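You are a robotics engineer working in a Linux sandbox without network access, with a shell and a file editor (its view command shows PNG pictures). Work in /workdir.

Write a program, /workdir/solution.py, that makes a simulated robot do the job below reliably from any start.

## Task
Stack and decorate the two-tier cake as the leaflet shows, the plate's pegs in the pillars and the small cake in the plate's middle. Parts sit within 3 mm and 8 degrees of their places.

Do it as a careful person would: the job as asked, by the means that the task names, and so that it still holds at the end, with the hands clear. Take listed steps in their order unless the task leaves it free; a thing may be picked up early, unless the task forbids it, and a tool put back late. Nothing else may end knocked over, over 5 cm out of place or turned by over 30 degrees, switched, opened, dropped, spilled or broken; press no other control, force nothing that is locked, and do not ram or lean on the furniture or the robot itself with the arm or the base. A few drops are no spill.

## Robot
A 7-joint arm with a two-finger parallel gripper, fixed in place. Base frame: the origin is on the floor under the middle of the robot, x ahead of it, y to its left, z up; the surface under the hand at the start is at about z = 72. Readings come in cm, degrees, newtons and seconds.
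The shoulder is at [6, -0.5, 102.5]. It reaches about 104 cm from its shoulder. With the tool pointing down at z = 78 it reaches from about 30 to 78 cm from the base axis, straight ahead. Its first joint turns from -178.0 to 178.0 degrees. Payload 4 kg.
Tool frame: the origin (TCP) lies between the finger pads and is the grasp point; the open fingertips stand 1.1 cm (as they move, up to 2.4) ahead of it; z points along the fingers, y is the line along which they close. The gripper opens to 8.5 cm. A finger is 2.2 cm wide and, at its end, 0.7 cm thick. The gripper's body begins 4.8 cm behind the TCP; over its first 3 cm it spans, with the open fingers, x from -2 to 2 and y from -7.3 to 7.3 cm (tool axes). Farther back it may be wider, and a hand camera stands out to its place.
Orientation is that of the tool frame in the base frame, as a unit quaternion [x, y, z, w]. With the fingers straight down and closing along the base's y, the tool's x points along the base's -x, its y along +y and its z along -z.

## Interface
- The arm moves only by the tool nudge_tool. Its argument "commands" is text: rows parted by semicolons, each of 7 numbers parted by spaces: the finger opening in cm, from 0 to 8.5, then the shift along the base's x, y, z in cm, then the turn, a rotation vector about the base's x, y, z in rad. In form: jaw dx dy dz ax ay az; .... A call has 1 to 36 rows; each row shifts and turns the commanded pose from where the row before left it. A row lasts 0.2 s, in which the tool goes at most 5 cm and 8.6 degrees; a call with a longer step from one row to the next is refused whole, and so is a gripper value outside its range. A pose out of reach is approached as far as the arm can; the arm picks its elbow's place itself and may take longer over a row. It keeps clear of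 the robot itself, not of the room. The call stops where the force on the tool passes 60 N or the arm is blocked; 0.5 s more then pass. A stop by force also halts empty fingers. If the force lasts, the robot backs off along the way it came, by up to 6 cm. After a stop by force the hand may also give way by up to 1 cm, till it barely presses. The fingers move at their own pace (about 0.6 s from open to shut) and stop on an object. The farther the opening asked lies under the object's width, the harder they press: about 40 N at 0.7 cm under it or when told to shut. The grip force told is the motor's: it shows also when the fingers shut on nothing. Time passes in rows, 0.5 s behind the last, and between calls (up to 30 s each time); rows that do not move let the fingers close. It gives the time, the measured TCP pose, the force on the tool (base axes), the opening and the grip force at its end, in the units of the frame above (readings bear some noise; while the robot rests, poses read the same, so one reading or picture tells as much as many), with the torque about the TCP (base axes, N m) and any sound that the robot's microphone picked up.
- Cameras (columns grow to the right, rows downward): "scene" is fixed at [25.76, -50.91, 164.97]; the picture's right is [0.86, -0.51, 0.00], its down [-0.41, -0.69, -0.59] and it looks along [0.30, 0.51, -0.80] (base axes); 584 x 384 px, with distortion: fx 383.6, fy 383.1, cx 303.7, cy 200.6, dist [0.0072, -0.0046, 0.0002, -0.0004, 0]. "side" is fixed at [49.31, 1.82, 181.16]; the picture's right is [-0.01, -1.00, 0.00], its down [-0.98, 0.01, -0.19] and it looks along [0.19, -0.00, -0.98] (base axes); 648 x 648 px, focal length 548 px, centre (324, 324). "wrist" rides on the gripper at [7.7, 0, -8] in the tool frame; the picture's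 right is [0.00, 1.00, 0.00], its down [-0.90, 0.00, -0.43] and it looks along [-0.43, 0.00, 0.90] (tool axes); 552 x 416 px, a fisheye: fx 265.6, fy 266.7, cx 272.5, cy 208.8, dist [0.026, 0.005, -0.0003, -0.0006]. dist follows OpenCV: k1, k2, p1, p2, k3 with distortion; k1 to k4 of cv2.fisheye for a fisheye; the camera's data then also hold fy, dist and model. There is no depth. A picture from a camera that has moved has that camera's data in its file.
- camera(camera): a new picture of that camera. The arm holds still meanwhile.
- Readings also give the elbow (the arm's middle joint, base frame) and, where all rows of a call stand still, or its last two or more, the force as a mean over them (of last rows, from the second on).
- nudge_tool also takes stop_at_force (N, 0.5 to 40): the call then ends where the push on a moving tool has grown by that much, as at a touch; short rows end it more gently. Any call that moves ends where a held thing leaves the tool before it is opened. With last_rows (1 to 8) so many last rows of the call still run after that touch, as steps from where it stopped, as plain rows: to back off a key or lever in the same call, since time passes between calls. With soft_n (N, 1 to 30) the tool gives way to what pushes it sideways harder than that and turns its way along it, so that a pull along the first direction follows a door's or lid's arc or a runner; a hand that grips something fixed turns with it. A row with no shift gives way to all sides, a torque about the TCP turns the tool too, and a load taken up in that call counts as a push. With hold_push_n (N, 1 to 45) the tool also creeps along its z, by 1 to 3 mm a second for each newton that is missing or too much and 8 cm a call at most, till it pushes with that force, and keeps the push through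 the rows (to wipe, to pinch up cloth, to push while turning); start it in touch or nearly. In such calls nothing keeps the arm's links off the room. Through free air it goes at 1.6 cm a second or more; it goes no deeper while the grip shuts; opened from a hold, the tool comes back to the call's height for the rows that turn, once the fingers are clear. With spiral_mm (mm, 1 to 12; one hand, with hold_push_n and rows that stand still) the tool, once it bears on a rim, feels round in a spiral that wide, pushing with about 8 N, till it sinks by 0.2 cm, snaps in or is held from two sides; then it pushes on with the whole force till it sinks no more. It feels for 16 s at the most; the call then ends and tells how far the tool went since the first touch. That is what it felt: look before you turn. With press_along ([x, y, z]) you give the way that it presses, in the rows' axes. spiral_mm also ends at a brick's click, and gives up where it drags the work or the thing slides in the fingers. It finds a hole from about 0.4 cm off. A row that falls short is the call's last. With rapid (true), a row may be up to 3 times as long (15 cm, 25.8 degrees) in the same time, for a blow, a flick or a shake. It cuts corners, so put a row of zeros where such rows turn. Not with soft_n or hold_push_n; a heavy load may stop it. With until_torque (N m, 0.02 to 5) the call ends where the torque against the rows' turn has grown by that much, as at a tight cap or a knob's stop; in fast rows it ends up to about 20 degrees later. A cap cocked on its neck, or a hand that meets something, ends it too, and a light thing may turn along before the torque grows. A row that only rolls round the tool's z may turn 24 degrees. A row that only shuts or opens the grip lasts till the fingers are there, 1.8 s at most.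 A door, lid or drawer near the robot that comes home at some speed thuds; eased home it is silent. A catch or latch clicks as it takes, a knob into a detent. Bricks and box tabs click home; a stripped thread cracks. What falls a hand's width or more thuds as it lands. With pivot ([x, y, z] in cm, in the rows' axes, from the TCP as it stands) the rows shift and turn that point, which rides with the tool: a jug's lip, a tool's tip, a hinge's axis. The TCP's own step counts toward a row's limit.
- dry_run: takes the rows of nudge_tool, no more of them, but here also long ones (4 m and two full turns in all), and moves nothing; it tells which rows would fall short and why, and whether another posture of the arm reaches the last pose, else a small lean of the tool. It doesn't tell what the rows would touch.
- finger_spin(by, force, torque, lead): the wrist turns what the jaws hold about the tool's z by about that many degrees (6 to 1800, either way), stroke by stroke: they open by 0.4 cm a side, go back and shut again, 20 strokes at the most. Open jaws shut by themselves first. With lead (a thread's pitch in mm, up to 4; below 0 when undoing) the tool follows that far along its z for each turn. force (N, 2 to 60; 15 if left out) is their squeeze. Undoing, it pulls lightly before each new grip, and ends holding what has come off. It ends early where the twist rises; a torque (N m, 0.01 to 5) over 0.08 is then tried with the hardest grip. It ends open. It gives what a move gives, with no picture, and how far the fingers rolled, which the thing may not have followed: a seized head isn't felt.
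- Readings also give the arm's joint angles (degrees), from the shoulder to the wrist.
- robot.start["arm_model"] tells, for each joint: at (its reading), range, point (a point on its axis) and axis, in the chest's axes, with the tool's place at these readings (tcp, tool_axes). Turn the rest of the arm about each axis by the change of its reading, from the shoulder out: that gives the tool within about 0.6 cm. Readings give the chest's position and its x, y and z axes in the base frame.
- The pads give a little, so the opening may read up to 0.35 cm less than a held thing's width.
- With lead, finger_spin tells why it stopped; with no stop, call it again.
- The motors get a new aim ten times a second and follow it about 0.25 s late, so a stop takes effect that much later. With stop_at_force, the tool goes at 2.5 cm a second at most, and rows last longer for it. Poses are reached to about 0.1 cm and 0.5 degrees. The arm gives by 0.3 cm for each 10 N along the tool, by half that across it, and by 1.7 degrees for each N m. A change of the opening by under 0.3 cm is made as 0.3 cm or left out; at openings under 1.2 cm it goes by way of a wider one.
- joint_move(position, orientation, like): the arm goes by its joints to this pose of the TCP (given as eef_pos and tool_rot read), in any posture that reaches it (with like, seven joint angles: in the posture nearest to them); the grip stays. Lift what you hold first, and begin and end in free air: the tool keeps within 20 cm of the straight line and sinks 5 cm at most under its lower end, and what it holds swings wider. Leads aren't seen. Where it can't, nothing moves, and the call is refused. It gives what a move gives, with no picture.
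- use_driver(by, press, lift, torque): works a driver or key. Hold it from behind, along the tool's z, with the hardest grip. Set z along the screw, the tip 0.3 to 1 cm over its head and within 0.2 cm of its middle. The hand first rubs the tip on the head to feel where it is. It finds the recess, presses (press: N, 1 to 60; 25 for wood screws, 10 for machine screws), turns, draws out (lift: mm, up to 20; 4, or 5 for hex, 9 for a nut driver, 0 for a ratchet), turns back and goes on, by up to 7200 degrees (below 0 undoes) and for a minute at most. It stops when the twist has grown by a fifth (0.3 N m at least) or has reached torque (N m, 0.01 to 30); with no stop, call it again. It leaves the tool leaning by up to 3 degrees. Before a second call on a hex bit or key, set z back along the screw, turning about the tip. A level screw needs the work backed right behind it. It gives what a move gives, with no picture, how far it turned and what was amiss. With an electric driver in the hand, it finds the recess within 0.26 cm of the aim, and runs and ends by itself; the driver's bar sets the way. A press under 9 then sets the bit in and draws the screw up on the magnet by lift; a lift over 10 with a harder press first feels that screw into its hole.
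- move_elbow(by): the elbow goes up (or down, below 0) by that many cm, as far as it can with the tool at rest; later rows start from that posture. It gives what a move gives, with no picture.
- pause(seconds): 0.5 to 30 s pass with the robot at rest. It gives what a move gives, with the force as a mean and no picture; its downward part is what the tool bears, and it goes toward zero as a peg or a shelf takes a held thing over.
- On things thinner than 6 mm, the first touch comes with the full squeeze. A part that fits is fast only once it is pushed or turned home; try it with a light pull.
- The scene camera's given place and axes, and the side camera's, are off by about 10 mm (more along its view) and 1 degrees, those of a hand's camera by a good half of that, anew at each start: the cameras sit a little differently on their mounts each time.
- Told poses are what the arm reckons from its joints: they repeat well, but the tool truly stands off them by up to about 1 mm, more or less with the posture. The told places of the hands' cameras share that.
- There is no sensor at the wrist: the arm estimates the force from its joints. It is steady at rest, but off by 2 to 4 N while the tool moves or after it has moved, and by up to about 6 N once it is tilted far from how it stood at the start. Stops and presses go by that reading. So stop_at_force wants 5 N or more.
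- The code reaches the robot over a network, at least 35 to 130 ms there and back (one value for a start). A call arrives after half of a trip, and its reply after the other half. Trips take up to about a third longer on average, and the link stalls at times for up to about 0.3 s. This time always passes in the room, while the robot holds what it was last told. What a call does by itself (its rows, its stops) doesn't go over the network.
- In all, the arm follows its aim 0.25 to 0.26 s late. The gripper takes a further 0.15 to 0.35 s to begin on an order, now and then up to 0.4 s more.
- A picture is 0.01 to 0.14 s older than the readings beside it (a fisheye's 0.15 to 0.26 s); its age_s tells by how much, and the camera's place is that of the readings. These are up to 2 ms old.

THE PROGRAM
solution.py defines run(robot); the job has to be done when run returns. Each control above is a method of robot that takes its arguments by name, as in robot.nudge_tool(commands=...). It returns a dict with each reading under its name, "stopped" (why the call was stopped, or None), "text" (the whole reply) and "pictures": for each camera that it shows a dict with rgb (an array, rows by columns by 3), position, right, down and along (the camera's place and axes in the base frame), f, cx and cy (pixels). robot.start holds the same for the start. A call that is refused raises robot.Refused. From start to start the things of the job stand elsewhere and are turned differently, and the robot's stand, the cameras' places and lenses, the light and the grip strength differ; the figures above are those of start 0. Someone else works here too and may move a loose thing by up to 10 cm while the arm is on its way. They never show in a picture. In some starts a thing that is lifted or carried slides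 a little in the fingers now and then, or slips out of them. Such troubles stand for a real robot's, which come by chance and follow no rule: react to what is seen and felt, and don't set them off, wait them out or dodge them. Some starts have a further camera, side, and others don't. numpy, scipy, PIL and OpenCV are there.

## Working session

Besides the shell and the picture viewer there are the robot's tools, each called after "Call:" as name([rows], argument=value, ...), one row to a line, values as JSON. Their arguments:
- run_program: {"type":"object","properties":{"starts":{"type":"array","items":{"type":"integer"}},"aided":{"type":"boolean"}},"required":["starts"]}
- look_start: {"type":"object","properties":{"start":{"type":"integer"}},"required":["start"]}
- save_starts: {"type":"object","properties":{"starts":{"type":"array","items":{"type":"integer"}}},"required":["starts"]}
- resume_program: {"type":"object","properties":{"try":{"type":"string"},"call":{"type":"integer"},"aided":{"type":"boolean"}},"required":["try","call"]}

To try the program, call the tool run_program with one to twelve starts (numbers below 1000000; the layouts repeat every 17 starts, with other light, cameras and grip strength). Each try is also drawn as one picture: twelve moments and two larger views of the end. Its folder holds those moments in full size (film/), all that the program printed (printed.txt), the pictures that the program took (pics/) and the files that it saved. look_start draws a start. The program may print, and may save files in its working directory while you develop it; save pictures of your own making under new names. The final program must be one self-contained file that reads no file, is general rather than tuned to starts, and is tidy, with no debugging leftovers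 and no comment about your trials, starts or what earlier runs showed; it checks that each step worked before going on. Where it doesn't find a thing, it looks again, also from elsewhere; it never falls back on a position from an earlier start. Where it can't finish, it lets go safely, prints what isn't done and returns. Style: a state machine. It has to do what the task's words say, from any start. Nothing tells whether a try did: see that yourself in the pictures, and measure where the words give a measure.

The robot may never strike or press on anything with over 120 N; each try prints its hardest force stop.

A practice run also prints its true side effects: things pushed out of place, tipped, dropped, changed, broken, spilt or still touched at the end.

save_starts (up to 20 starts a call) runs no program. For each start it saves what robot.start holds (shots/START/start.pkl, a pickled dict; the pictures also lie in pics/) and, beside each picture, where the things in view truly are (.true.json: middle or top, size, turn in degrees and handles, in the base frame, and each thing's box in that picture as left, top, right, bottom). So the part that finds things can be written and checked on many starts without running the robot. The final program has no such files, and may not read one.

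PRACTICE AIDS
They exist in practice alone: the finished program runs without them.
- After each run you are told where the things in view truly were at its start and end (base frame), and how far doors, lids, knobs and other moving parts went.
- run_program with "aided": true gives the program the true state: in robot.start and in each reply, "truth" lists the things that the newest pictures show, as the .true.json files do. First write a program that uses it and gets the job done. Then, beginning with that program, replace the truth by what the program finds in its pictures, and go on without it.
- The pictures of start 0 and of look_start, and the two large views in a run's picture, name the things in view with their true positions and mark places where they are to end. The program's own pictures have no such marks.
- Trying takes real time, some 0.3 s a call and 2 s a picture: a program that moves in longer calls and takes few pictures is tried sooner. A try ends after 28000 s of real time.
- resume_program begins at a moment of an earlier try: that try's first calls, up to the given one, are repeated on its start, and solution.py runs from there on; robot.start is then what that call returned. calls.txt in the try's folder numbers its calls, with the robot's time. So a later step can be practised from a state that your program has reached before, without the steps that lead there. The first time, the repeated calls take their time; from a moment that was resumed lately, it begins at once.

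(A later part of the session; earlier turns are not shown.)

View /workdir/v/m.png

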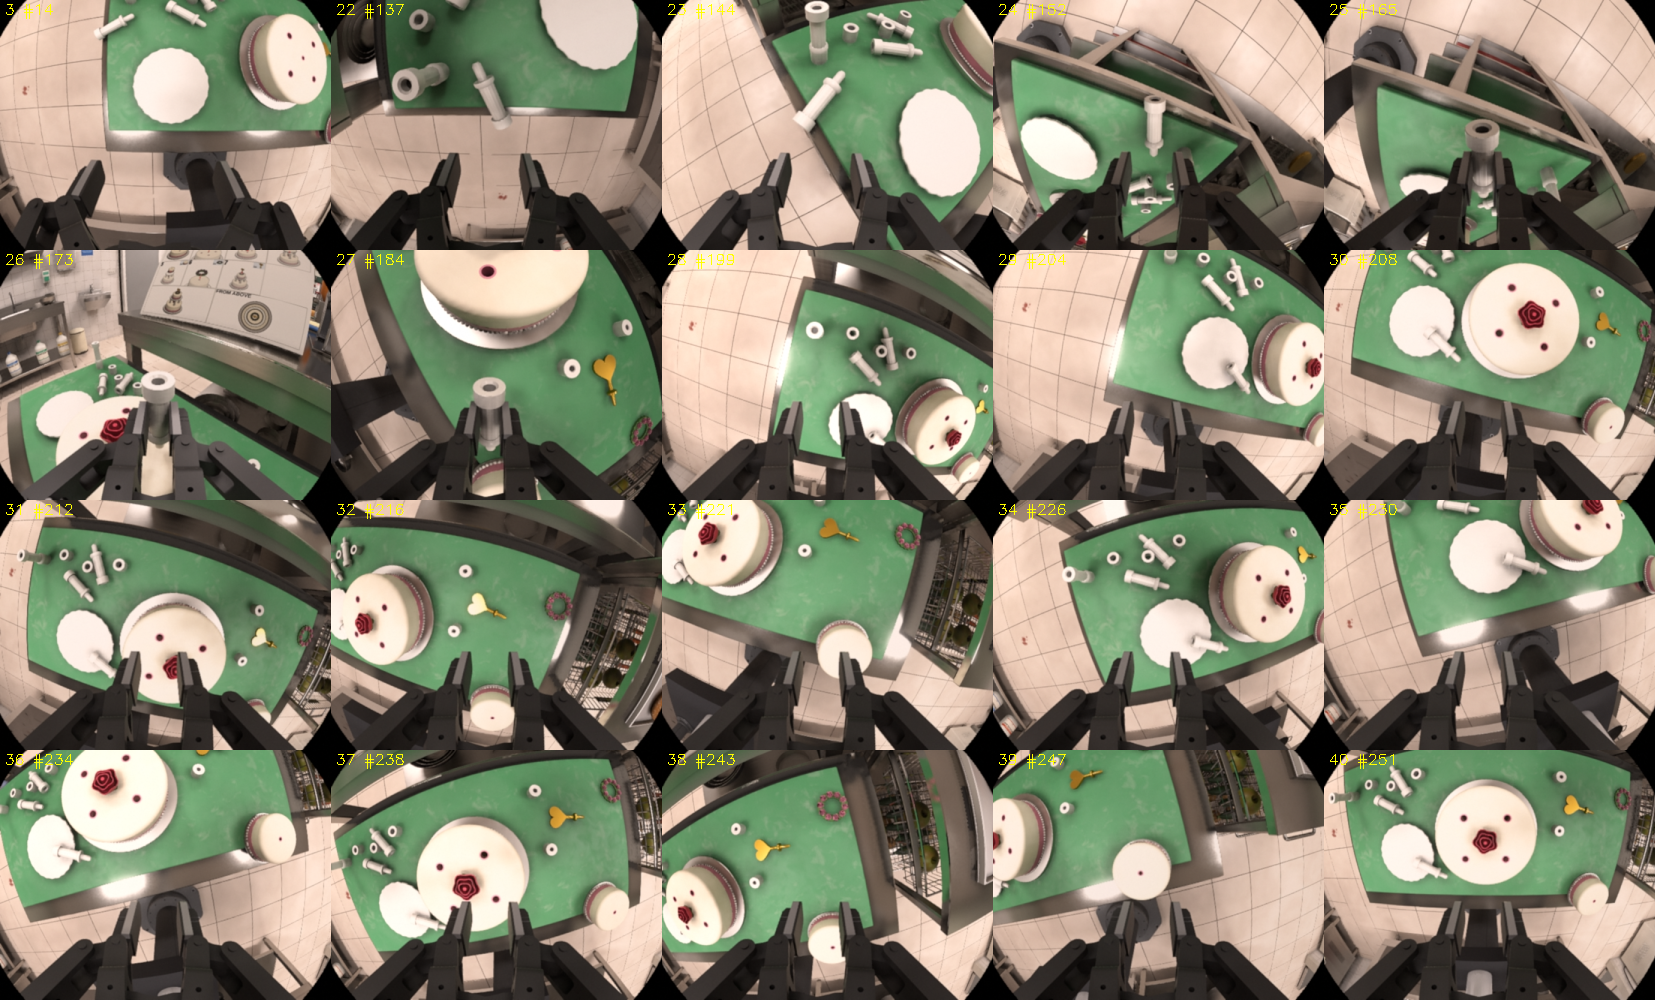

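```bash
cd /workdir && wc -l src/*.py && cat src/70_pincher.py
```

```text
   143 src/10_geometry.py
   361 src/20_arm.py
   103 src/30_camera.py
   138 src/40_parts.py
   158 src/50_sight.py
   189 src/55_search.py
    78 src/58_calibration.py
   359 src/60_scene.py
    59 src/65_handler.py
   322 src/70_pincher.py
   214 src/74_plate.py
   253 src/78_fork.py
   154 src/90_job.py
  2531 total


@dataclass
class Grip:
    """A way to pinch a part across its axis; the camera is on the side of the part's top."""
    height: float           # where on the axis
    slant: float            # degrees by which the fingers point down the axis
    width: float
    cost: float = 0.0
    aside: float = 0.0      # how far the pinched spot lies from the pads' middle, towards the camera

    def pose(self, turn):
        R = axes(heading(turn, self.slant), heading(turn, self.slant - 90))
        return Pose(self.height * UP - R @ [self.aside, 0, fingertip(self.width) - 1.1], R)

    def bite(self, pose):
        """How far inside the pads' rim the pinched spot lies, with the tool at a pose in the part's frame."""
        x, _, z = pose.inverse()(self.height * UP)
        return min(fingertip(self.width) - z, PAD_HALF_WIDTH - abs(x))


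GRIPS = {
    PILLAR: [Grip(4.8, 0, 1.76), Grip(5.5, 0, 1.76), Grip(4.1, 0, 1.76, 0.4), Grip(5.4, -7, 1.76, 0.3),
             Grip(4.8, 12, 1.76, 0.1), Grip(4.6, 30, 1.76, 1.0), Grip(2.3, 0, 2.3, 1.2), Grip(0.9, 0, 1.0, 1.5),
             Grip(7.4, 0, 2.3, 1.5, -0.7)] + [Grip(7.4, slant, 2.3, 1.2) for slant in (-10, 0, 30, 60, 90)],
    ROSE: [Grip(3.4, slant, 3.57, abs(slant - 100) / 50) for slant in (-52, -45, 15, 30, 50, 70, 90, 100, 110)],
    WREATH: [Grip(0.8, slant, 5.6, (90 - slant) / 40, -(90 - slant) / 60) for slant in (90, 80, 70, 60)],
    HEART: [Grip(6.25, slant, 4.2, (slant / 40) ** 2, min((slant + 6) / 50, 0.45))
            for slant in (-18, -6, 5, 15, 30, 50)] + [Grip(2.2, slant, 1.6, 1.5) for slant in (-25, -6, 15)],
}
PRESS = {PILLAR: 0.8, ROSE: 0.8, WREATH: 0.6, HEART: 0.8}


def raised(tool, gaps, normal, floor):
    """The tool slid in the plane between its fingers till they stand above a floor at these openings."""
    balls = np.vstack([finger_balls(gap) for gap in gaps])
    lowest = (tool(balls[:, :3]) @ normal - balls[:, 3]).min()
    way = normal - tool.y * (tool.y @ normal)
    return tool.moved(way * max(floor - lowest, 0) / max(way @ normal, 0.2))


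def backed(tool, distance):
    return tool.moved(-distance * tool.z)


@dataclass
class Pick:
    """A planned pick: the grip, the tool in the part's frame and the opening to come with."""
    grip: Grip
    pose: Pose
    opening: float
    cost: float


class Pincher(Handler):
    """Handles the rose, the pillars, the wreath and the heart."""
    APPROACH = 7.0
    PROBES = (0, 0, 0.25, -0.25, 0, 0.45, -0.45)    # how far ahead of its place the heart is tried, one after the other
    ROSE_LAID = ((0, 2.35), (60, 1.3), (82, 1.9))   # tilt and height of the middle from which it settles on its side

    def __init__(self, arm, scene, eyes):
        super().__init__(arm, scene, eyes)
        self.grip = None        # how the part is pinched
        self.references = []    # views that show it in its measured hold
        self.probes = 0         # how often the heart has been tried on the cake

    def _tool_for(self, part, pick):
        tool = part.pose * pick.pose
        floor = self.scene.floor_under(tool([0, 0, fingertip(pick.grip.width)]))
        return raised(tool, [pick.grip.width, pick.opening], UP, floor + 0.12)

    def _seat_costs(self, part, hold, width, seats):
        """The tracks (hover, seat, retreat) that put a part held so at each seat, and their costs."""
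        tools = [seat * hold.inverse() for seat in seats]
        tracks = [[tool.moved(4 * UP - 2 * level(tool.z)), tool, backed(tool, 2.5), backed(tool, 6)] for tool in tools]
        edge_on = np.array([abs(seat.x[0]) for seat in seats]) * (part.kind is HEART)
        return tracks, self.arm.rate(tracks, self.scene.solids(part), hand_balls(width + 1.2), 0.05, 0.6) + edge_on

    def plan(self, part, to_place):
        """The best pick of a part, or None; with to_place, one from which it can be put in its place."""
        kind, picks = part.kind, []
        turns = azimuth_of(-UP @ part.pose.R) + np.arange(0, 360, 10)
        if kind is WREATH:
            turns = range(18, 360, 36)
        elif kind is HEART:
            turns = (90, -90) if part.pose.z[2] > 0.8 else turns[:1]
        for grip in GRIPS[kind]:
            pose, placing = grip.pose(0), 0.0
            if to_place:
                pose = raised(pose, [grip.width], UP, 0.3 if kind is WREATH else SPIGOT + 0.4)
                hold = (yawed(turns[0]) * pose).inverse()
                placing = self._seat_costs(part, hold, grip.width, self.scene.seats(kind))[1].min()
            picks += [Pick(grip, yawed(turn) * pose, grip.width + slack, grip.cost + placing + 0.4 * (slack < 1))
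                      for turn in turns for slack in (1.5, 0.8)
                      if np.isfinite(placing) and (part.pose.R @ heading(turn, grip.slant))[2] < 0.1]
        best = None
        for opening in {pick.opening for pick in picks}:
            group = [pick for pick in picks if pick.opening == opening]
            costs = self._pick_costs(part, group, hand_balls(opening))
            for index in cheapest(costs, 1):
                if best is None or costs[index] < best.cost:
                    best = group[index]
                    best.cost = costs[index]
        return best

    def _pick_costs(self, part, picks, balls):
        """The fingers may brush loose pillars aside, but nothing else; a pick that failed is not readily repeated."""
        scene = self.scene
        yielding = [other for other in scene.loose(PILLAR) if other is not part and other.pose.z[2] < 0.8]
        solids = scene.things(part, *yielding) + [lambda points, solid=solid: 0.4 + 0.5 * solid(points)
                                                  for other in yielding for solid in PILLAR.solids(other.pose)]
        tools = [self._tool_for(part, pick) for pick in picks]
        tracks = [[backed(tool, back) for back in (self.APPROACH, 2, 1, 0)] + [tool.moved(4 * UP)] for tool in tools]
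        costs = self.arm.rate(tracks, solids, balls, 0.05, 0.7)
        for index, (pick, tool) in enumerate(zip(picks, tools)):
            bite = pick.grip.bite(part.pose.inverse() * tool)
            costs[index] += pick.cost + 3 * abs(tool.y[2]) + 3 * self._repeats(tool, 0.6)
            costs[index] += 4 * max(0.8 - bite, 0) ** 2 if bite > 0.1 else np.inf
        return np.where(hand_clearance(scene.room(), tools, balls) > 0.05, costs, np.inf)

    def easiest(self, parts):
        return min(parts, key=lambda part: getattr(self.plan(part, True), 'cost', np.inf)) if parts[1:] else parts[0]

    def _topple(self, part):
        """Tip over the heart where it stands on its edge."""
        arm, scene = self.arm, self.scene
        lobe = level(part.pose(6 * UP)) + (part.middle[2] + 1.3 + fingertip(0)) * UP
        tracks = [[Pose(lobe + ahead * way + rise * UP, axes(-UP, heading(azimuth)))
                   for ahead, rise in ((-3, 6), (-3, 0), (0.7, 0), (0.7, 6))]
                  for way in (level(part.pose.y), -level(part.pose.y)) for azimuth in range(0, 360, 45)]
        arm.set_jaw(0.4)
        costs = arm.rate(tracks, scene.solids(part), hand_balls(0.4), 0.1, 1.5)
        costs += [overhang(scene.board, track[-1].p) / 2 for track in tracks]
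        for pose in tracks[arm.travel_to_best(tracks, costs, scene.solids())][1:]:
            arm.line(pose, 4)

    def take(self, part, to_place):
        arm, scene = self.arm, self.scene
        views = self.eyes.locate(part)
        if part.kind is HEART and is_on_edge(part.pose):
            self._topple(part)
            raise Setback('the heart had to be tipped over first')
        pick = to_place and self.plan(part, True) or self.plan(part, False)
        if pick is None:
            raise Setback(f'the {part.kind.name} cannot be reached')
        arm.set_jaw(pick.opening)
        tool = self._tool_for(part, pick)
        self.tried.append(tool)
        arm.travel([backed(tool, self.APPROACH), tool, tool.moved(4 * UP)], scene.solids())
        self._confirm_still_there(part, views)
        tool = self._tool_for(part, pick)
        arm.line(backed(tool, 3.5), 10)
        if arm.creep([backed(tool, left) for left in (1.2, 0.4, 0)], (0, 0, fingertip(pick.grip.width)), 2, 9) > 0.3:
            raise Setback(f'the fingers met something beside the {part.kind.name}')
        if not arm.pinch(pick.grip.width, PRESS[part.kind]):
            arm.set_jaw(pick.opening)
            raise Setback(f'the fingers missed the {part.kind.name}')
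        self.grip = pick.grip
        self._holding(part, arm.pose.inverse() * part.pose)
        arm.way_out = tool.moved(6 * UP)
        arm.line(tool.moved(3 * UP), 4)
        arm.line(arm.way_out, 10)

    def measure(self):
        """Show the held part against the bare board and fit it there."""
        arm, kind = self.arm, self.scene.held.kind
        tools = [Pose(R=R) for turn in (0, 60, -60)
                 for R in (spin(UP, turn) @ arm.pose.R, axes(heading(turn, 70), heading(turn)))]
        points = self.hold(np.vstack([circle(radius, z, 4) for radius, *ends in kind.drums for z in ends]))
        view = self.eyes.look_from(*self.eyes.show_over_board(tools, points))
        if not arm.grips():
            raise Setback(f'the {kind.name} has slipped out')
        best = self._fit_hold(view)
        if best is None:
            raise Setback(f'the {kind.name} is not seen between the fingers')
        self._holding(self.scene.held, best)
        self.references = [view]

    def _fit_hold(self, view):
        """The hold that a view confirms, the nearer to the expected one the better; None if there is none."""
        kind, best, best_merit = self.scene.held.kind, None, 0.5
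        leeway = np.array({ROSE: [0.4, 0.08, 0.4, 2, 10, 15], WREATH: [0.4, 0.08, 0.4, 2, 10, 5],
                           HEART: [0.4, 0.2, 0.4, 5, 10, 5], PILLAR: [0.4, 0.08, 0.4, 2, 10, 0.001]}[kind])
        twists = {ROSE: [spin(UP, 24), spin(UP, -24)], HEART: [spin(EY, 10), spin(EY, -10)]}.get(kind, [])
        pinched = self.grip.height * UP
        for tilt, slide in itertools.product((0, 15, -15, 30, -30, 50, -50, 70, -70), (0, 0.8, -0.8, 1.6)):
            for twist in (np.eye(3), *twists):
                guess = self.hold.turned(spin(EY, tilt), self.hold(pinched))
                guess = view.tool * guess.moved(slide * guess.z) * Pose().turned(twist, pinched)
                frame = axes(guess.z, np.cross(view.tool.y, guess.z))
                pose, shares = fit(kind, guess, [view], leeway, frame, (14, 9, 5, 3, 2.5))
                hold = view.tool.inverse() * pose
                merit = shares[0] - min(angle_between(hold.z, self.hold.z) / 100, 0.15)
                if merit > best_merit:
                    best, best_merit = hold, merit
            if best_merit > 0.72:
                break
        if best and kind is ROSE and hides_tip(view, view.tool * best):
            pose = tip_matched(view, view.tool * best)
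            pose = fit(ROSE, pose, [view], np.array([0.3, 0.08, 0.3, 1, 0.3, 15]), view.tool.R, (4, 2.5))[0]
            best = view.tool.inverse() * tip_matched(view, pose)
        return best

    def _has_shifted(self, view, pixels):
        return all(drift(self.scene.held.kind, self.hold, before, view) > pixels for before in self.references)

    def _follow_roll(self, view, most):
        """Take up how the heart has rolled between the pads, by so many degrees at most; False if it is not so."""
        pinched = self.grip.height * UP
        held = view.tool * self.hold
        guesses = [held * Pose().turned(spin(EY, roll), pinched) for roll in (0, 3, -3, 6, -6, 10, -10)]
        leeway = np.array([0.15, 0.1, 0.15, 3, 3, 1])
        pose, shares = best_fit(fit(HEART, guess, [view], leeway, guess.R, (5, 3, 2.5)) for guess in guesses)
        aside, ahead, along = held.inverse()(pose.p)
        roll = -math.degrees(aside / self.grip.height)
        if shares[0] < 0.6 or abs(roll) > most or abs(ahead) > 0.42 or abs(along) > 0.35:
            return False
        self._holding(self.scene.held, self.hold * Pose().turned(spin(EY, roll), pinched))
        return True

    def _confirm_hold(self, view, roll):
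        """Make sure that the part still sits as it was measured; the heart may have rolled by some degrees."""
        kind = self.scene.held.kind
        if not (kind is HEART and self._follow_roll(view, roll)) and self._has_shifted(view, 1.2):
            raise Setback(f'the {kind.name} has slid in the fingers')
        self.references.append(view)

    def _is_firm(self):
        """Whether the part lies well enough between the pads to be put in."""
        kind, (aside, _, ahead) = self.scene.held.kind, self.hold(self.grip.height * UP)
        if kind is HEART:
            return abs(aside) < 0.9 and abs(self.hold.z[1]) < 0.3
        return kind is not PILLAR or ahead < fingertip(self.arm.gap) - 0.3

    def put(self):
        """Put the held part in its place; False if this hold does not allow that."""
        arm, scene, eyes, part = self.arm, self.scene, self.eyes, self.scene.held
        if not self._is_firm():
            return False
        if part.kind is HEART and self.probes:
            eyes.measure_top_tier()
        tracks, costs = self._seat_costs(part, self.hold, arm.gap, scene.seats(part.kind))
        if not cheapest(costs, 1):
            return False
        index = arm.travel_to_best(tracks, costs, scene.solids())
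        view = eyes.look()
        if not eyes.confirms_tower(view):
            if not eyes.confirms_tower(eyes.look_at(scene.large.top, 26, ignore=scene.parts)):
                eyes.find_tower()
                raise Setback('the large cake is not where it was')
            arm.travel(tracks[index], scene.solids())
            view = eyes.look()
        self._confirm_hold(view, 13)
        seat = scene.seats(part.kind)[index]
        tool = seat * self.hold.inverse()
        arm.way_out = tool.moved((1.7 if part.kind is WREATH else 3.5) * UP)
        arm.line(arm.way_out, 6)
        if part.kind is WREATH:
            left = arm.lower(tool, self.hold.p, (1.2, 0.6, 0.1))
        elif part.kind is HEART:
            left = self._plant(seat)
        else:
            left = self._insert(tool)
        if self._has_shifted(eyes.look(), 7) or left > 0.3:
            raise Setback(f'the {part.kind.name} does not go in')
        part.pose, part.placed, self.resting = seat, True, True
        return True

    def _insert(self, tool):
        """Lower a spigot into its hole, going on where it only rubs; gives how far short it ends."""
        arm = self.arm
        left = arm.lower(tool, self.hold.p, (3.0, 2.6, 2.2, 1.5, 0.8, 0.1))
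        for _ in range(2):
            inside = left < SPIGOT - 0.5
            if left < 0.25 or not inside and arm.force[2] > 2 or self._has_shifted(self.eyes.look(), 4):
                break
            left = arm.lower(tool, self.hold.p, (left / 2, 0.1), force=12 if inside else 6)
        return left

    def _plant(self, seat):
        """Lower the heart into its hole; a tip that misses presses the soft cake, and the wreath on it, down."""
        arm = self.arm
        goal = seat.moved(self.PROBES[self.probes % len(self.PROBES)] * np.cross(arm.pose.y, UP))

        def lower(*heights):
            return arm.lower(goal * self.hold.inverse(), self.hold.p, heights)

        lower(3.0, 2.6, 2.25)
        before = self.eyes.look()
        self._confirm_hold(before, 3)
        self.probes += 1
        left = lower(2.15, 1.7, 1.35)
        if sinking(self.scene.placed(WREATH)[0].pose, before, self.eyes.look()) > 0.22 or left > 0.25:
            raise Setback('the heart misses its hole')
        return lower(0.7, 0.1)

    def park(self):
        """Lay the held part on a free spot of the board."""
        arm, scene, part = self.arm, self.scene, self.scene.held
        ways = self.ROSE_LAID if part.kind is ROSE else [rest[:2] for rest in part.kind.rests]
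        for drop in (0.15, 0.7, 1.4):
            rests = [part.kind.resting((middle + drop) * UP, 0, tilt) * yawed(roll) for tilt, middle in ways
                     for roll in range(0, 360 if tilt else 1, 180 if part.kind is HEART else 30)]
            rests = sorted(rests, key=lambda rest: (rest * self.hold.inverse()).z[2])[:2]
            seats = [upright(spot, yaw) * rest
                     for spot in scene.free_spots() for yaw in range(0, 360, 30) for rest in rests]
            tracks, costs = self._seat_costs(part, self.hold, arm.gap, seats)
            if cheapest(costs, 1):
                break
        index = arm.travel_to_best(tracks, costs, scene.solids())
        arm.line(tracks[index][1].moved(UP), 6)
        arm.lower(tracks[index][1], self.hold.p, (0.4, 0), 0.8)
        part.pose, self.resting = seats[index].moved(-drop * UP), True

    def let_go(self):
        arm = self.arm
        arm.way_out = backed(arm.pose, 6)
        arm.set_jaw(self.grip.width + 1.2)
        self.forget()
        arm.rest()
        arm.line(backed(arm.pose, 2.5), 4)
        arm.line(arm.way_out, 10)
```

```bash
cd /workdir && cat src/60_scene.py
```

```text
# ---------------------------------------------------------------------- the scene

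@dataclass(eq=False)
class Part:
    kind: Kind
    pose: Pose
    placed: bool = False

    @property
    def middle(self):
        return self.kind.middle(self.pose)

    @property
    def top(self):
        return self.pose([0, 0, self.kind.height])


class Scene:
    """Where things were last seen, and the solids that the arm has to keep off."""
    WANTED = {SMALL: 1, PLATE: 1, ROSE: 1, WREATH: 1, HEART: 1, PILLAR: 4}

    def __init__(self):
        self.board = self.large = self.held = None
        self.parts, self.holders = [], []
        self.stand, self.furniture = box(Pose(), (-20, -17, 0), (20, 17, 87)), []
        self.unseen = [box(Pose(), (-100, -100, 0), (100, 100, 88))]

    def set_board(self, board):
        self.board = board
        self.holders = [Part(HOLDER, board * Pose(place), True) for place in HOLDER_PLACES]

    def furnish(self, view):
        """The board lies on a table with a post at its far right, a laden bench behind it and a cart at its right."""
        behind = steel_edge(view, self.board.p + 15.5 * UP, EX, 19.7) - 0.3
        right = 0.2 - steel_edge(view, self.board.p + 14.3 * UP, -EY, 39.8)
        table = [((-23, -42, -30), (23, 42, TABLE_TOP - BOARD_TOP))]
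        post = [((20.3, -44, -30), (30, -34, 200)), ((18, -48, 44), (30, -28, 200))]
        bench = [((behind, -60, -30), (80, 60, 16)), ((25, -60, -30), (80, 60, 33)), ((30, -60, -30), (80, 60, 200))]
        cart = [((-40, -90, -30), (40, right - 0.8, 14)), ((-40, -90, 10.5), (40, right, 14.7)),
                ((-40, -90, -30), (40, right - 3, 19))]
        self.furniture = [box(Pose(self.board.p), *corners) for corners in table + post + bench + cart]

    def cover(self):
        """Keep the arm over everything that may stand on the table, till it has been seen."""
        self.unseen = [box(self.board, (-23, -42, -30), (23, 42, 9))]

    def move_tower(self, shift, turn=0.0):
        """Shift and turn the large cake with all that has been placed on it."""
        axis = self.large.pose.p
        for part in self.parts:
            if part.placed:
                part.pose = part.pose.turned(spin(UP, turn), axis).moved(shift)

    def tower(self):
        """The large cake with the wide parts on it, as one kind of part."""
        local = self.large.pose.inverse()
        return replace(LARGE, pieces=[(local * part.pose)(piece) for kind in (LARGE, PLATE, SMALL)
                                      for part in self.placed(kind) for piece in kind.pieces[:2 - (kind is PLATE)]])

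    def move_top_tier(self, shift):
        for part in self.parts:
            if part.placed and part.kind in (SMALL, WREATH, HEART):
                part.pose = part.pose.moved(shift)

    def move_board(self, shift):
        """Shift the board with all that is on it."""
        self.set_board(self.board.moved(shift))
        for part in self.parts:
            if part is not self.held:
                part.pose = part.pose.moved(shift)

    def loose(self, kind):
        return [part for part in self.parts if part.kind is kind and not part.placed]

    def placed(self, kind):
        return [part for part in self.parts if part.kind is kind and part.placed]

    def lacks(self, kind):
        """Whether a part of this kind has not been found."""
        return len(self.loose(kind) + self.placed(kind)) < self.WANTED[kind]

    def holes(self):
        return self.large.pose(HOLES + LARGE_HEIGHT * UP)

    def is_free(self, hole):
        return not any(norm(level(part.pose.p - hole)) < 1.5 for part in self.placed(ROSE) + self.placed(PILLAR))

    def base_of(self, kind):
        """The placed part that a part of this kind goes on; for the plate, the cake under its pillars."""
        return self.placed({SMALL: PLATE, WREATH: SMALL, HEART: SMALL}.get(kind, LARGE))[0]

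    def seats(self, kind):
        """The poses, all equally right, that the next part of a kind may end in."""
        if kind is PILLAR:
            place = max((hole for hole in self.holes()[1:] if self.is_free(hole)), key=norm) - SPIGOT * UP
        elif kind is PLATE:
            place = np.mean([pillar.top for pillar in self.placed(PILLAR)], axis=0) - PEG * UP
        else:
            place = self.base_of(kind).top - (SPIGOT if kind in (ROSE, HEART) else 0) * UP
        yaws = range(0, 360, 90 if kind in (PLATE, HEART) else 15)
        return [upright(place, azimuth_of(self.large.pose.x) + yaw) for yaw in yaws]

    def free_spots(self, count=8):
        """The roomiest places on the board, away from the way that the small cake has to go."""
        spots = grid(self.board, *(BOARD_HALF - 7), 3).reshape(-1, 3)
        room = np.minimum(clearance(self.things(), spots[:, None] + UP, 0.0), 9 - overhang(self.board, spots) / 10)
        for cake in self.loose(SMALL):
            room -= 5 * (norm(spots - cake.pose.p) < 24)
        return spots[cheapest(-room, count)]

    def floor_under(self, point):
        """The height of the top that lies under a point."""
        tops = [part.top[2] for part in self.parts if part.placed and part.kind in (LARGE, PLATE, SMALL)
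                and part.top[2] < point[2] + 1 and norm(level(point - part.top)) < part.kind.drums[-1][0] + 1]
        return max(tops, default=BOARD_TOP if overhang(self.board, point) < 1 else TABLE_TOP)

    def room(self):
        board = [box(self.board, (*-BOARD_HALF, -1), (*BOARD_HALF, 0))] if self.board else []
        return [self.stand] + self.furniture + board

    def things(self, *without):
        parts = [part for part in self.parts + self.holders if part is not self.held and part not in without]
        return self.unseen + [solid for part in parts for solid in part.kind.solids(part.pose)]

    def solids(self, *without):
        return self.room() + self.things(*without)


class Eyes:
    """Moves the wrist camera about, measures things and keeps the scene up to date."""
    SLIDING = np.array([0.6, 0.6, 0.05, 0.1, 0.1, 0.001])   # the leeway of a thing that stays level

    def __init__(self, arm, scene):
        self.arm, self.scene, self.camera = arm, scene, Camera(arm)
        self.surveys = 0

    def look(self):
        return self.camera.look()

    def look_from(self, poses, costs):
        """Take a picture from the best of some tool poses."""
        tracks, solids = [[pose] for pose in poses], self.scene.solids()
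        self.arm.travel_to_best(tracks, costs + self.arm.rate(tracks, solids, self.arm.balls(), 1.5, 3), solids)
        return self.look()

    def look_like(self, target, distance, azimuth, lean, sight):
        """Take a picture from about a given viewpoint."""
        changes = np.array(list(itertools.product((0, 3, 6), (0, 15, -15, 30, -30, 50, -50), (0, 10, -10, 20, -20))))
        poses = [viewpoint(target, distance + far, azimuth + turn, lean + tip, sight) for far, turn, tip in changes]
        return self.look_from(poses, np.abs(changes) @ [1 / 4, 1 / 30, 1 / 20])

    def look_at(self, target, distance, side=UP, off=0.0, ignore=()):
        """Take a picture of a point, unobstructed, from off degrees beside the direction side."""
        options = np.array(list(itertools.product((0, 4, 9), range(-150, 181, 30), (-20, 0, 14, 28, 42))))
        poses = [viewpoint(target, distance + far, azimuth, lean, 14) for far, azimuth, lean in options]
        sights = np.array([pose(CAMERA_SEAT) - target for pose in poses])
        lines = target + np.linspace(0.15, 1, 12)[:, None] * sights[:, None]
        hidden = clearance(self.scene.things(*ignore), lines, 1.0) < 0
        astray = np.abs(np.degrees(np.arccos(np.clip(unit(sights) @ unit(side), -1, 1))) - off)
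        turns = np.array([norm(self.arm.pose.turn_to(pose)) for pose in poses])
        steep = unit(sights)[:, 2] > 0.68
        return self.look_from(poses, options[:, 0] / 8 + astray / 15 + turns / 6 + 3 * hidden + 3 * ~steep)

    def survey(self):
        """Look over the whole table and find the board, the large cake and all loose parts."""
        scene = self.scene
        views = [] if scene.board else [self._find_board()]
        scene.cover()
        aside = (0, 5, -5)[self.surveys % 3]
        self.surveys += 1
        for ahead, left in ((6, 25), (-9, 25), (-9, 0), (6, 0), (6, -25), (-9, -25)):
            views.append(self.look_like(scene.board((ahead + aside / 2, left + aside, 0)), 30, 3 * aside, 12, 12))
        if scene.large is None:
            self._calibrate(views)
        scene.set_board(fit_board(scene.board, views[-6:]))
        self._find_parts(views[-6:])
        scene.unseen = []

    def _find_board(self):
        for azimuth, height in ((0, 112), (20, 116), (-20, 116)):
            self.arm.travel([Pose((48, -4, height), axes(heading(azimuth, 72), heading(azimuth)))], self.scene.solids())
            view = self.look()
            board = find_board(view)
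            if board:
                self.scene.set_board(fit_board(board, [view]))
                self.scene.furnish(view)
                return view
        raise Setback('the board is not seen')

    def _calibrate(self, views):
        guess = self.scene.board.moved(LARGE_HEIGHT * UP)
        tops = [hole_sightings(view, guess.moved(ahead * guess.x + left * guess.y))[0] for view in views[-4:-2]
                for ahead, left in itertools.product((0, -4.5, 4.5, -9, 9), (0, -4.5, 4.5, -9, 9))]
        top = next((top for top in tops if top), None)
        if top is None:
            raise Setback('the large cake is not seen')
        close = [self.look_like(top.p, distance, azimuth_of(top.p) + azimuth, lean, sight)
                 for distance, azimuth, lean, sight in ((20, 0, 10, 12), (16, 75, 0, 5), (18, 75, 40, 10),
                                                        (18, 0, 40, 10), (18, -75, 40, 10), (16, -75, 0, 5))]
        top = calibrate(self.camera, close + nearest_views(views, top.p, 7), top)
        self.scene.large = Part(LARGE, top.moved(-LARGE_HEIGHT * UP), True)
        self.scene.parts.append(self.scene.large)

    def _find_parts(self, views):
        scene, search = self.scene, Search(views, self.scene.board)
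        self._follow_tower(views)
        scene.parts = [part for part in scene.parts if part.placed]
        for part in scene.parts:
            search.blank(part.kind, part.pose)
        for kind, count in scene.WANTED.items():
            if kind is PILLAR:
                for holder in scene.holders:
                    search.blank(HOLDER, holder.pose)
            for _ in range(count - len(scene.placed(kind))):
                pose = search.find(kind)
                if pose:
                    scene.parts.append(Part(kind, pose))

    def _follow_tower(self, views):
        """Follow the large cake if it no longer stands where it stood."""
        scene, old = self.scene, self.scene.large.pose
        near = nearest_views(views, scene.large.middle, 4) or views
        pose, shares = fit(scene.tower(), old, near, np.array([0.5, 0.5, 0.1, 0.1, 0.1, 0.1]))
        if shares.mean() < 0.4:
            pose = Search(views, scene.board).find(LARGE) or old
        shift = level(pose.p - old.p)
        if norm(shift) > 0.3:
            scene.move_tower(shift, ring_turn(near, old.moved(shift + LARGE_HEIGHT * UP)))

    def find_tower(self):
        self._follow_tower(self.two_views(self.scene.large, far=28))

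    def refit(self, part, views, least=0.6):
        """Fit a resting part in views; False, and nothing changed, if one of them does not confirm it."""
        pose, shares = settle(part.kind, part.pose, views)
        confirmed = shares.mean() > least and shares.min() > least - 0.15
        if confirmed:
            part.pose = laid_flat(part.kind, pose, views)
        return confirmed

    def two_views(self, part, side=UP, far=None):
        """Two pictures of a part, 35 degrees apart, from close by or from a given distance."""
        distance = far or 13 + 0.6 * part.kind.size
        first = self.look_at(part.middle, distance, side, 10, [part])
        return [first, self.look_at(part.middle, distance, first.pose.p - part.middle, 35, [part])]

    def locate(self, part):
        """Measure a loose part and its neighbours from close by; gives the views."""
        views = self.two_views(part)
        if not self.refit(part, views):
            raise Setback(f'the {part.kind.name} is not where it was')
        for other in self.scene.parts:
            if other is not part and not other.placed and norm(other.middle - part.middle) < 11:
                self.refit(other, views)
        return views

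    def find_on_tower(self, kind):
        """A part that has been left at or beside its place, or None."""
        scene = self.scene
        seat = scene.seats(kind)[0]
        if kind is PILLAR:
            views = self.two_views(Part(kind, scene.large.pose.moved(LARGE_HEIGHT * UP)), far=22)
            poses = [self._standing_pillar(upright(hole - SPIGOT * UP), views)
                     for hole in scene.holes()[1:] if scene.is_free(hole)]
            return next((Part(kind, pose, True) for pose in poses if pose), None)
        views = self.two_views(Part(kind, seat))
        shifts = grid(Pose(), 4, 4, 1).reshape(-1, 3)
        pose, shares = best_fit(settle(kind, seat.moved(shift), views) for shift in shifts)
        return Part(kind, pose, kind is SMALL) if shares.min() > 0.6 else None

    @staticmethod
    def _standing_pillar(pose, views):
        """The pose of a pillar near this one, by the hole in its top; None unless both views agree on it."""
        first, second = (dot_offsets(view, pose([PILLAR.height * UP]), 1.2)[0] for view in views)
        return pose.moved((first + second) / 2) if norm(first - second) < 0.25 else None

    def measure_placed(self, part):
        """The pose of a part that should stand in its place, or None if it is not seen there."""
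        for side in (UP, heading(120, -60), heading(240, -60)):
            views = self.two_views(part, side)
            if part.kind in (ROSE, PILLAR):
                self.follow_holes(views[0])
            if part.kind is PILLAR:
                pose = self._standing_pillar(part.pose, views)
            else:
                pose, shares = settle(part.kind, part.pose, views)
                pose = pose if shares.mean() > 0.45 else None
            if pose:
                return pose
        return None

    def measure_top_tier(self):
        """Look straight down on the small cake; gives the shift that centres it, and its wreath, on the plate.

        Both cakes may show beyond the plate's rim, so the outline of the whole tower is fitted.
        """
        scene = self.scene
        cake, plate = scene.placed(SMALL)[0], scene.placed(PLATE)[0]
        view = self.look_at(cake.top, 14, ignore=scene.parts)
        self._follow_top_tier(view)
        scene.large.pose = scene.large.pose.moved(level(plate.pose.p - scene.large.pose.p))    # the pegs align them
        for reaches in ((18, 12, 8, 5), (5, 3, 2.5), (3, 2.5)):
            pose, shares = fit(scene.tower(), scene.large.pose, [view], self.SLIDING, reaches=reaches)
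            shift = level(pose.p - scene.large.pose.p)
            scene.move_tower(shift)
            scene.move_top_tier(-shift)
        if shares[0] < 0.6:
            raise Setback('the rim of the plate is not seen')
        return level(plate.pose.p - np.mean([part.pose.p for part in [cake] + scene.placed(WREATH)], axis=0))

    def _follow_top_tier(self, view):
        """Correct the small cake's place by the hole in its top and by its wreath."""
        scene = self.scene
        shift = hole_offset(view, scene.placed(SMALL)[0].pose, 1.0 if scene.placed(WREATH) else 3.0)
        for wreath in scene.placed(WREATH):
            spots = [np.zeros(3), *circle(0.6, count=6)]
            guesses = [wreath.pose * upright(spot, yaw) for spot in spots for yaw in (0, 12, -12)]
            pose, shares = best_fit(fit(WREATH, guess, [view], self.SLIDING + [0, 0, 0, 0, 0, 10]) for guess in guesses)
            seen = level(pose.p - wreath.pose.p) if shares[0] > 0.5 else None
            if scene.placed(HEART):         # it covers the hole
                shift = seen
            elif seen is not None and shift is not None:
                wreath.pose = wreath.pose.moved(seen - shift)
        if shift is None:
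            raise Setback('the small cake is not seen on the plate')
        scene.move_top_tier(shift)

    def follow_holes(self, view):
        """Correct the large cake's place by the open holes that a view shows from above, if they agree."""
        scene = self.scene
        holes = [hole for hole in scene.holes() if scene.is_free(hole) and angle_between(view.pose.p - hole, UP) < 45]
        offsets = dot_offsets(view, np.array(holes), 0.8) if holes else np.zeros((0, 3))
        offsets = offsets[~np.isnan(offsets[:, 0])]
        if len(offsets) == 1 and norm(offsets[0]) < 0.25 or len(offsets) > 1 and offsets.std(0).max() < 0.15:
            scene.move_tower(np.median(offsets, axis=0))

    def confirms_tower(self, view, least=0.33):
        """Whether a view shows the tower where it is thought to stand."""
        if not self.scene.placed(PLATE):
            self.follow_holes(view)
        leeway = np.array([0.1, 0.1, 0.1, 0.3, 0.3, 0.001])
        return fit(self.scene.tower(), self.scene.large.pose, [view], leeway, reaches=(4, 2.5))[1][0] > least

    def show_over_board(self, tools, points, heights=(7, 12)):
        """Poses with these tool orientations that show points (tool frame) against bare board, and their costs."""
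        scene = self.scene
        spots = grid(scene.board, *(BOARD_HALF - 5), 4).reshape(-1, 3)
        sight = unit(points.mean(0) - CAMERA_SEAT)
        poses = [Pose(spot + tool.R @ (sight * height / (tool.R @ sight)[2] - points.mean(0)), tool.R)
                 for tool in tools for spot in spots for height in heights if (tool.R @ sight)[2] < -0.4]
        eyes = np.array([pose(CAMERA_SEAT) for pose in poses])[:, None]
        rays = np.array([pose(points) for pose in poses]) - eyes
        ground = eyes + rays * (BOARD_TOP - eyes[..., 2:]) / np.minimum(rays[..., 2:], -0.1)
        lines = ground[:, :, None] + np.linspace(0, 0.45, 6)[:, None] * (eyes - ground)[:, :, None]
        bare = np.minimum(clearance(scene.things(), lines, 0.0), -overhang(scene.board, ground))
        effort = [norm(pose.p - self.arm.pose.p) / 30 + norm(self.arm.pose.turn_to(pose)) for pose in poses]
        return poses, 4 * np.clip(1 - bare / 2, 0, 1).mean(1) + effort
```

```bash
cd /workdir && cat src/90_job.py src/65_handler.py
```

```text
# ---------------------------------------------------------------------- the job

class Job:
    """The state machine: each state does its work and gives the next state, or None at the end."""
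    ORDER = (ROSE, PILLAR, PLATE, SMALL, WREATH, HEART)
    PATIENCE = 15       # setbacks without progress after which the job is given up
    MOST_STEPS = 300

    def __init__(self, robot):
        self.troubles = (Setback, robot.Refused, ValueError, cv2.error)     # the last two: a fit is left without data
        self.arm, self.scene = Arm(robot), Scene()
        self.eyes = Eyes(self.arm, self.scene)
        tools = self.arm, self.scene, self.eyes
        self.handlers = dict.fromkeys(self.ORDER, Pincher(*tools))
        self.handlers.update({PLATE: PlateTongs(*tools), SMALL: CakeFork(*tools)})
        self.part, self.to_place = None, True       # the part at hand, and whether it goes to its place or aside
        self.centred = True                         # nothing has touched the small cake since it was centred
        self.setbacks = self.attempts = 0

    @property
    def handler(self):
        return self.handlers[self.part.kind]

    def missing(self):
        """The kinds of parts that are not all placed, in the leaflet's order."""
        return [kind for kind in self.ORDER if len(self.scene.placed(kind)) < self.scene.WANTED[kind]]

    def run(self):
        state = self.survey
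        for step in itertools.count():
            if step > self.MOST_STEPS or self.setbacks >= self.PATIENCE:
                state = self.finish
            try:
                state = state()
            except self.troubles as trouble:
                print(f'Setback: {trouble}.')
                self.setbacks += 1
                state = self.recover
            if state is None:
                return

    def survey(self):
        """Look over the table, a second time from other places if a part is not found."""
        self.eyes.survey()
        if any(map(self.scene.lacks, self.ORDER)):
            self.eyes.survey()
        return self.search if any(map(self.scene.lacks, self.missing()[:1])) else self.choose

    def choose(self):
        """Choose the next part by the leaflet, or one that is in its way."""
        if not self.centred and self.setbacks < 4:
            return self.centre
        if not self.missing():
            return self.finish
        kind = self.missing()[0]
        if not self.scene.loose(kind):
            return self.search
        part = self.handlers[kind].easiest(self.scene.loose(kind))
        blockers = self.handlers[kind].blockers(part)
        self.part, self.to_place = (blockers[0], False) if blockers else (part, True)
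        return self.take

    def search(self):
        """Look on the tower for a part that is not seen on the table."""
        kind = self.missing()[0]
        part = self.eyes.find_on_tower(kind)
        if part:
            self.scene.parts.append(part)
            self.centred &= kind is not SMALL
        elif not self.scene.loose(kind):
            raise Setback(f'no {kind.name} is seen')
        return self.choose

    def take(self):
        self.attempts = 0
        self.handler.take(self.part, self.to_place)
        return self.measure

    def measure(self):
        """Find how the part sits in the hand."""
        self.attempts += 1
        self.handler.measure()
        return self.put if self.to_place else self.park

    def put(self):
        self.centred &= not self.scene.placed(PLATE)
        return self.release if self.handler.put() else self.park

    def park(self):
        """Lay the part aside, to take it anew later."""
        self.setbacks += self.to_place
        self.handler.park()
        return self.release

    def release(self):
        self.handler.let_go()
        return self.check if self.part.placed else self.survey

    def check(self):
        if not self.handler.check(self.part):
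            print(f'Setback: the {self.part.kind.name} does not sit in its place.')
            self.setbacks += 3
            return self.choose
        self.setbacks = 0
        return self.survey if self.part.kind is SMALL else self.choose

    def centre(self):
        self.handlers[SMALL].centre()
        self.centred = True
        return self.choose

    def recover(self):
        """Get the hand into free air; then go on with the part if it is still held, else look again."""
        if self.scene.held and self.handler.resting:
            return self.release
        self.arm.withdraw()
        if self.scene.held:
            if self.handler.holds():
                return self.measure if self.attempts < self.handler.ATTEMPTS else self.park
            self.handler.forget()
        return self.survey

    def finish(self):
        """Set down what may still be held, get the hand clear and tell what is left undone."""
        for step in (self.arm.withdraw, self._set_down, self._lower_and_open, self._stand_clear):
            try:
                step()
            except self.troubles as trouble:
                print(f'Setback: {trouble}.')
        left = [kind.name for kind in self.missing()] + ['centring the small cake'] * (not self.centred)
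        print('Not done: ' + ', '.join(left) + '.' if left else 'The cake is stacked and decorated.')

    def _set_down(self):
        if self.scene.held:
            if not self.handler.resting:
                self.handler.park()
            self.handler.let_go()

    def _lower_and_open(self):
        if self.scene.held:
            if not self.handler.resting:
                self.arm.feel(self.arm.aim.moved(-30 * UP), 2.5, 6)
            self.arm.set_jaw(self.arm.gap + 1.5)
            self.handler.forget()

    def _stand_clear(self):
        if self.scene.large:
            self.eyes.look_at(self.scene.large.top + 14 * UP, 22)


def run(robot):
    Job(robot).run()


# ---------------------------------------------------------------------- handling

class Handler:
    """What all ways of handling share. Each one can take, measure, put, park and let go of its parts."""
    ATTEMPTS = 4        # with one hold, before the part is laid down and taken anew

    def __init__(self, arm, scene, eyes):
        self.arm, self.scene, self.eyes = arm, scene, eyes
        self.hold = None        # the held part's pose in the tool's frame
        self.resting = False    # whether the held part stands on something
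        self.tried = []         # the tool poses of earlier picks
        self.doubts = 0         # how often the tower did not show past the held part

    def easiest(self, parts):
        return parts[0]

    def blockers(self, part):
        """The loose parts that have to be moved aside before this one can be taken."""
        return []

    def holds(self):
        self.arm.rest()
        return self.arm.grips()

    def _repeats(self, tool, within):
        """How many earlier picks were made from about this pose."""
        return sum(norm(tool.p - old.p) < within and norm(tool.turn_to(old)) < 0.3 for old in self.tried)

    def _holding(self, part, hold):
        self.scene.held, self.hold, self.arm.load = part, hold, part.kind.balls(hold)

    def forget(self):
        """Note that the hand is empty."""
        self.scene.held, self.hold, self.resting, self.arm.load = None, None, False, np.zeros((0, 4))

    def _confirm_still_there(self, part, views):
        before = part.middle
        if not self.eyes.refit(part, views + [self.eyes.look()]) or norm(part.middle - before) > 0.6:
            raise Setback(f'the {part.kind.name} has moved')

    def _tower_has_moved(self, view):
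        """Whether the tower does not show past a wide part; as that may also hide it, this is believed only once."""
        missed = not self.eyes.confirms_tower(view, 0.2)
        self.doubts += missed
        return missed and self.doubts == 1

    def check(self, part):
        """Whether a part that has just been put sits in its place; if not, it counts as loose again."""
        pose = self.eyes.measure_placed(part)
        if pose is None:
            part.placed = False
            raise Setback(f'the {part.kind.name} is not seen in its place')
        miss = part.kind.middle(pose) - part.middle
        part.placed = (norm(level(miss)) < (0.22 if part.kind is WREATH else 0.5) and abs(miss[2]) < 0.4
                       and angle_between(pose.z, UP) < 9)
        part.pose = part.pose.moved(level(miss)) if part.placed else pose
        return part.placed
```

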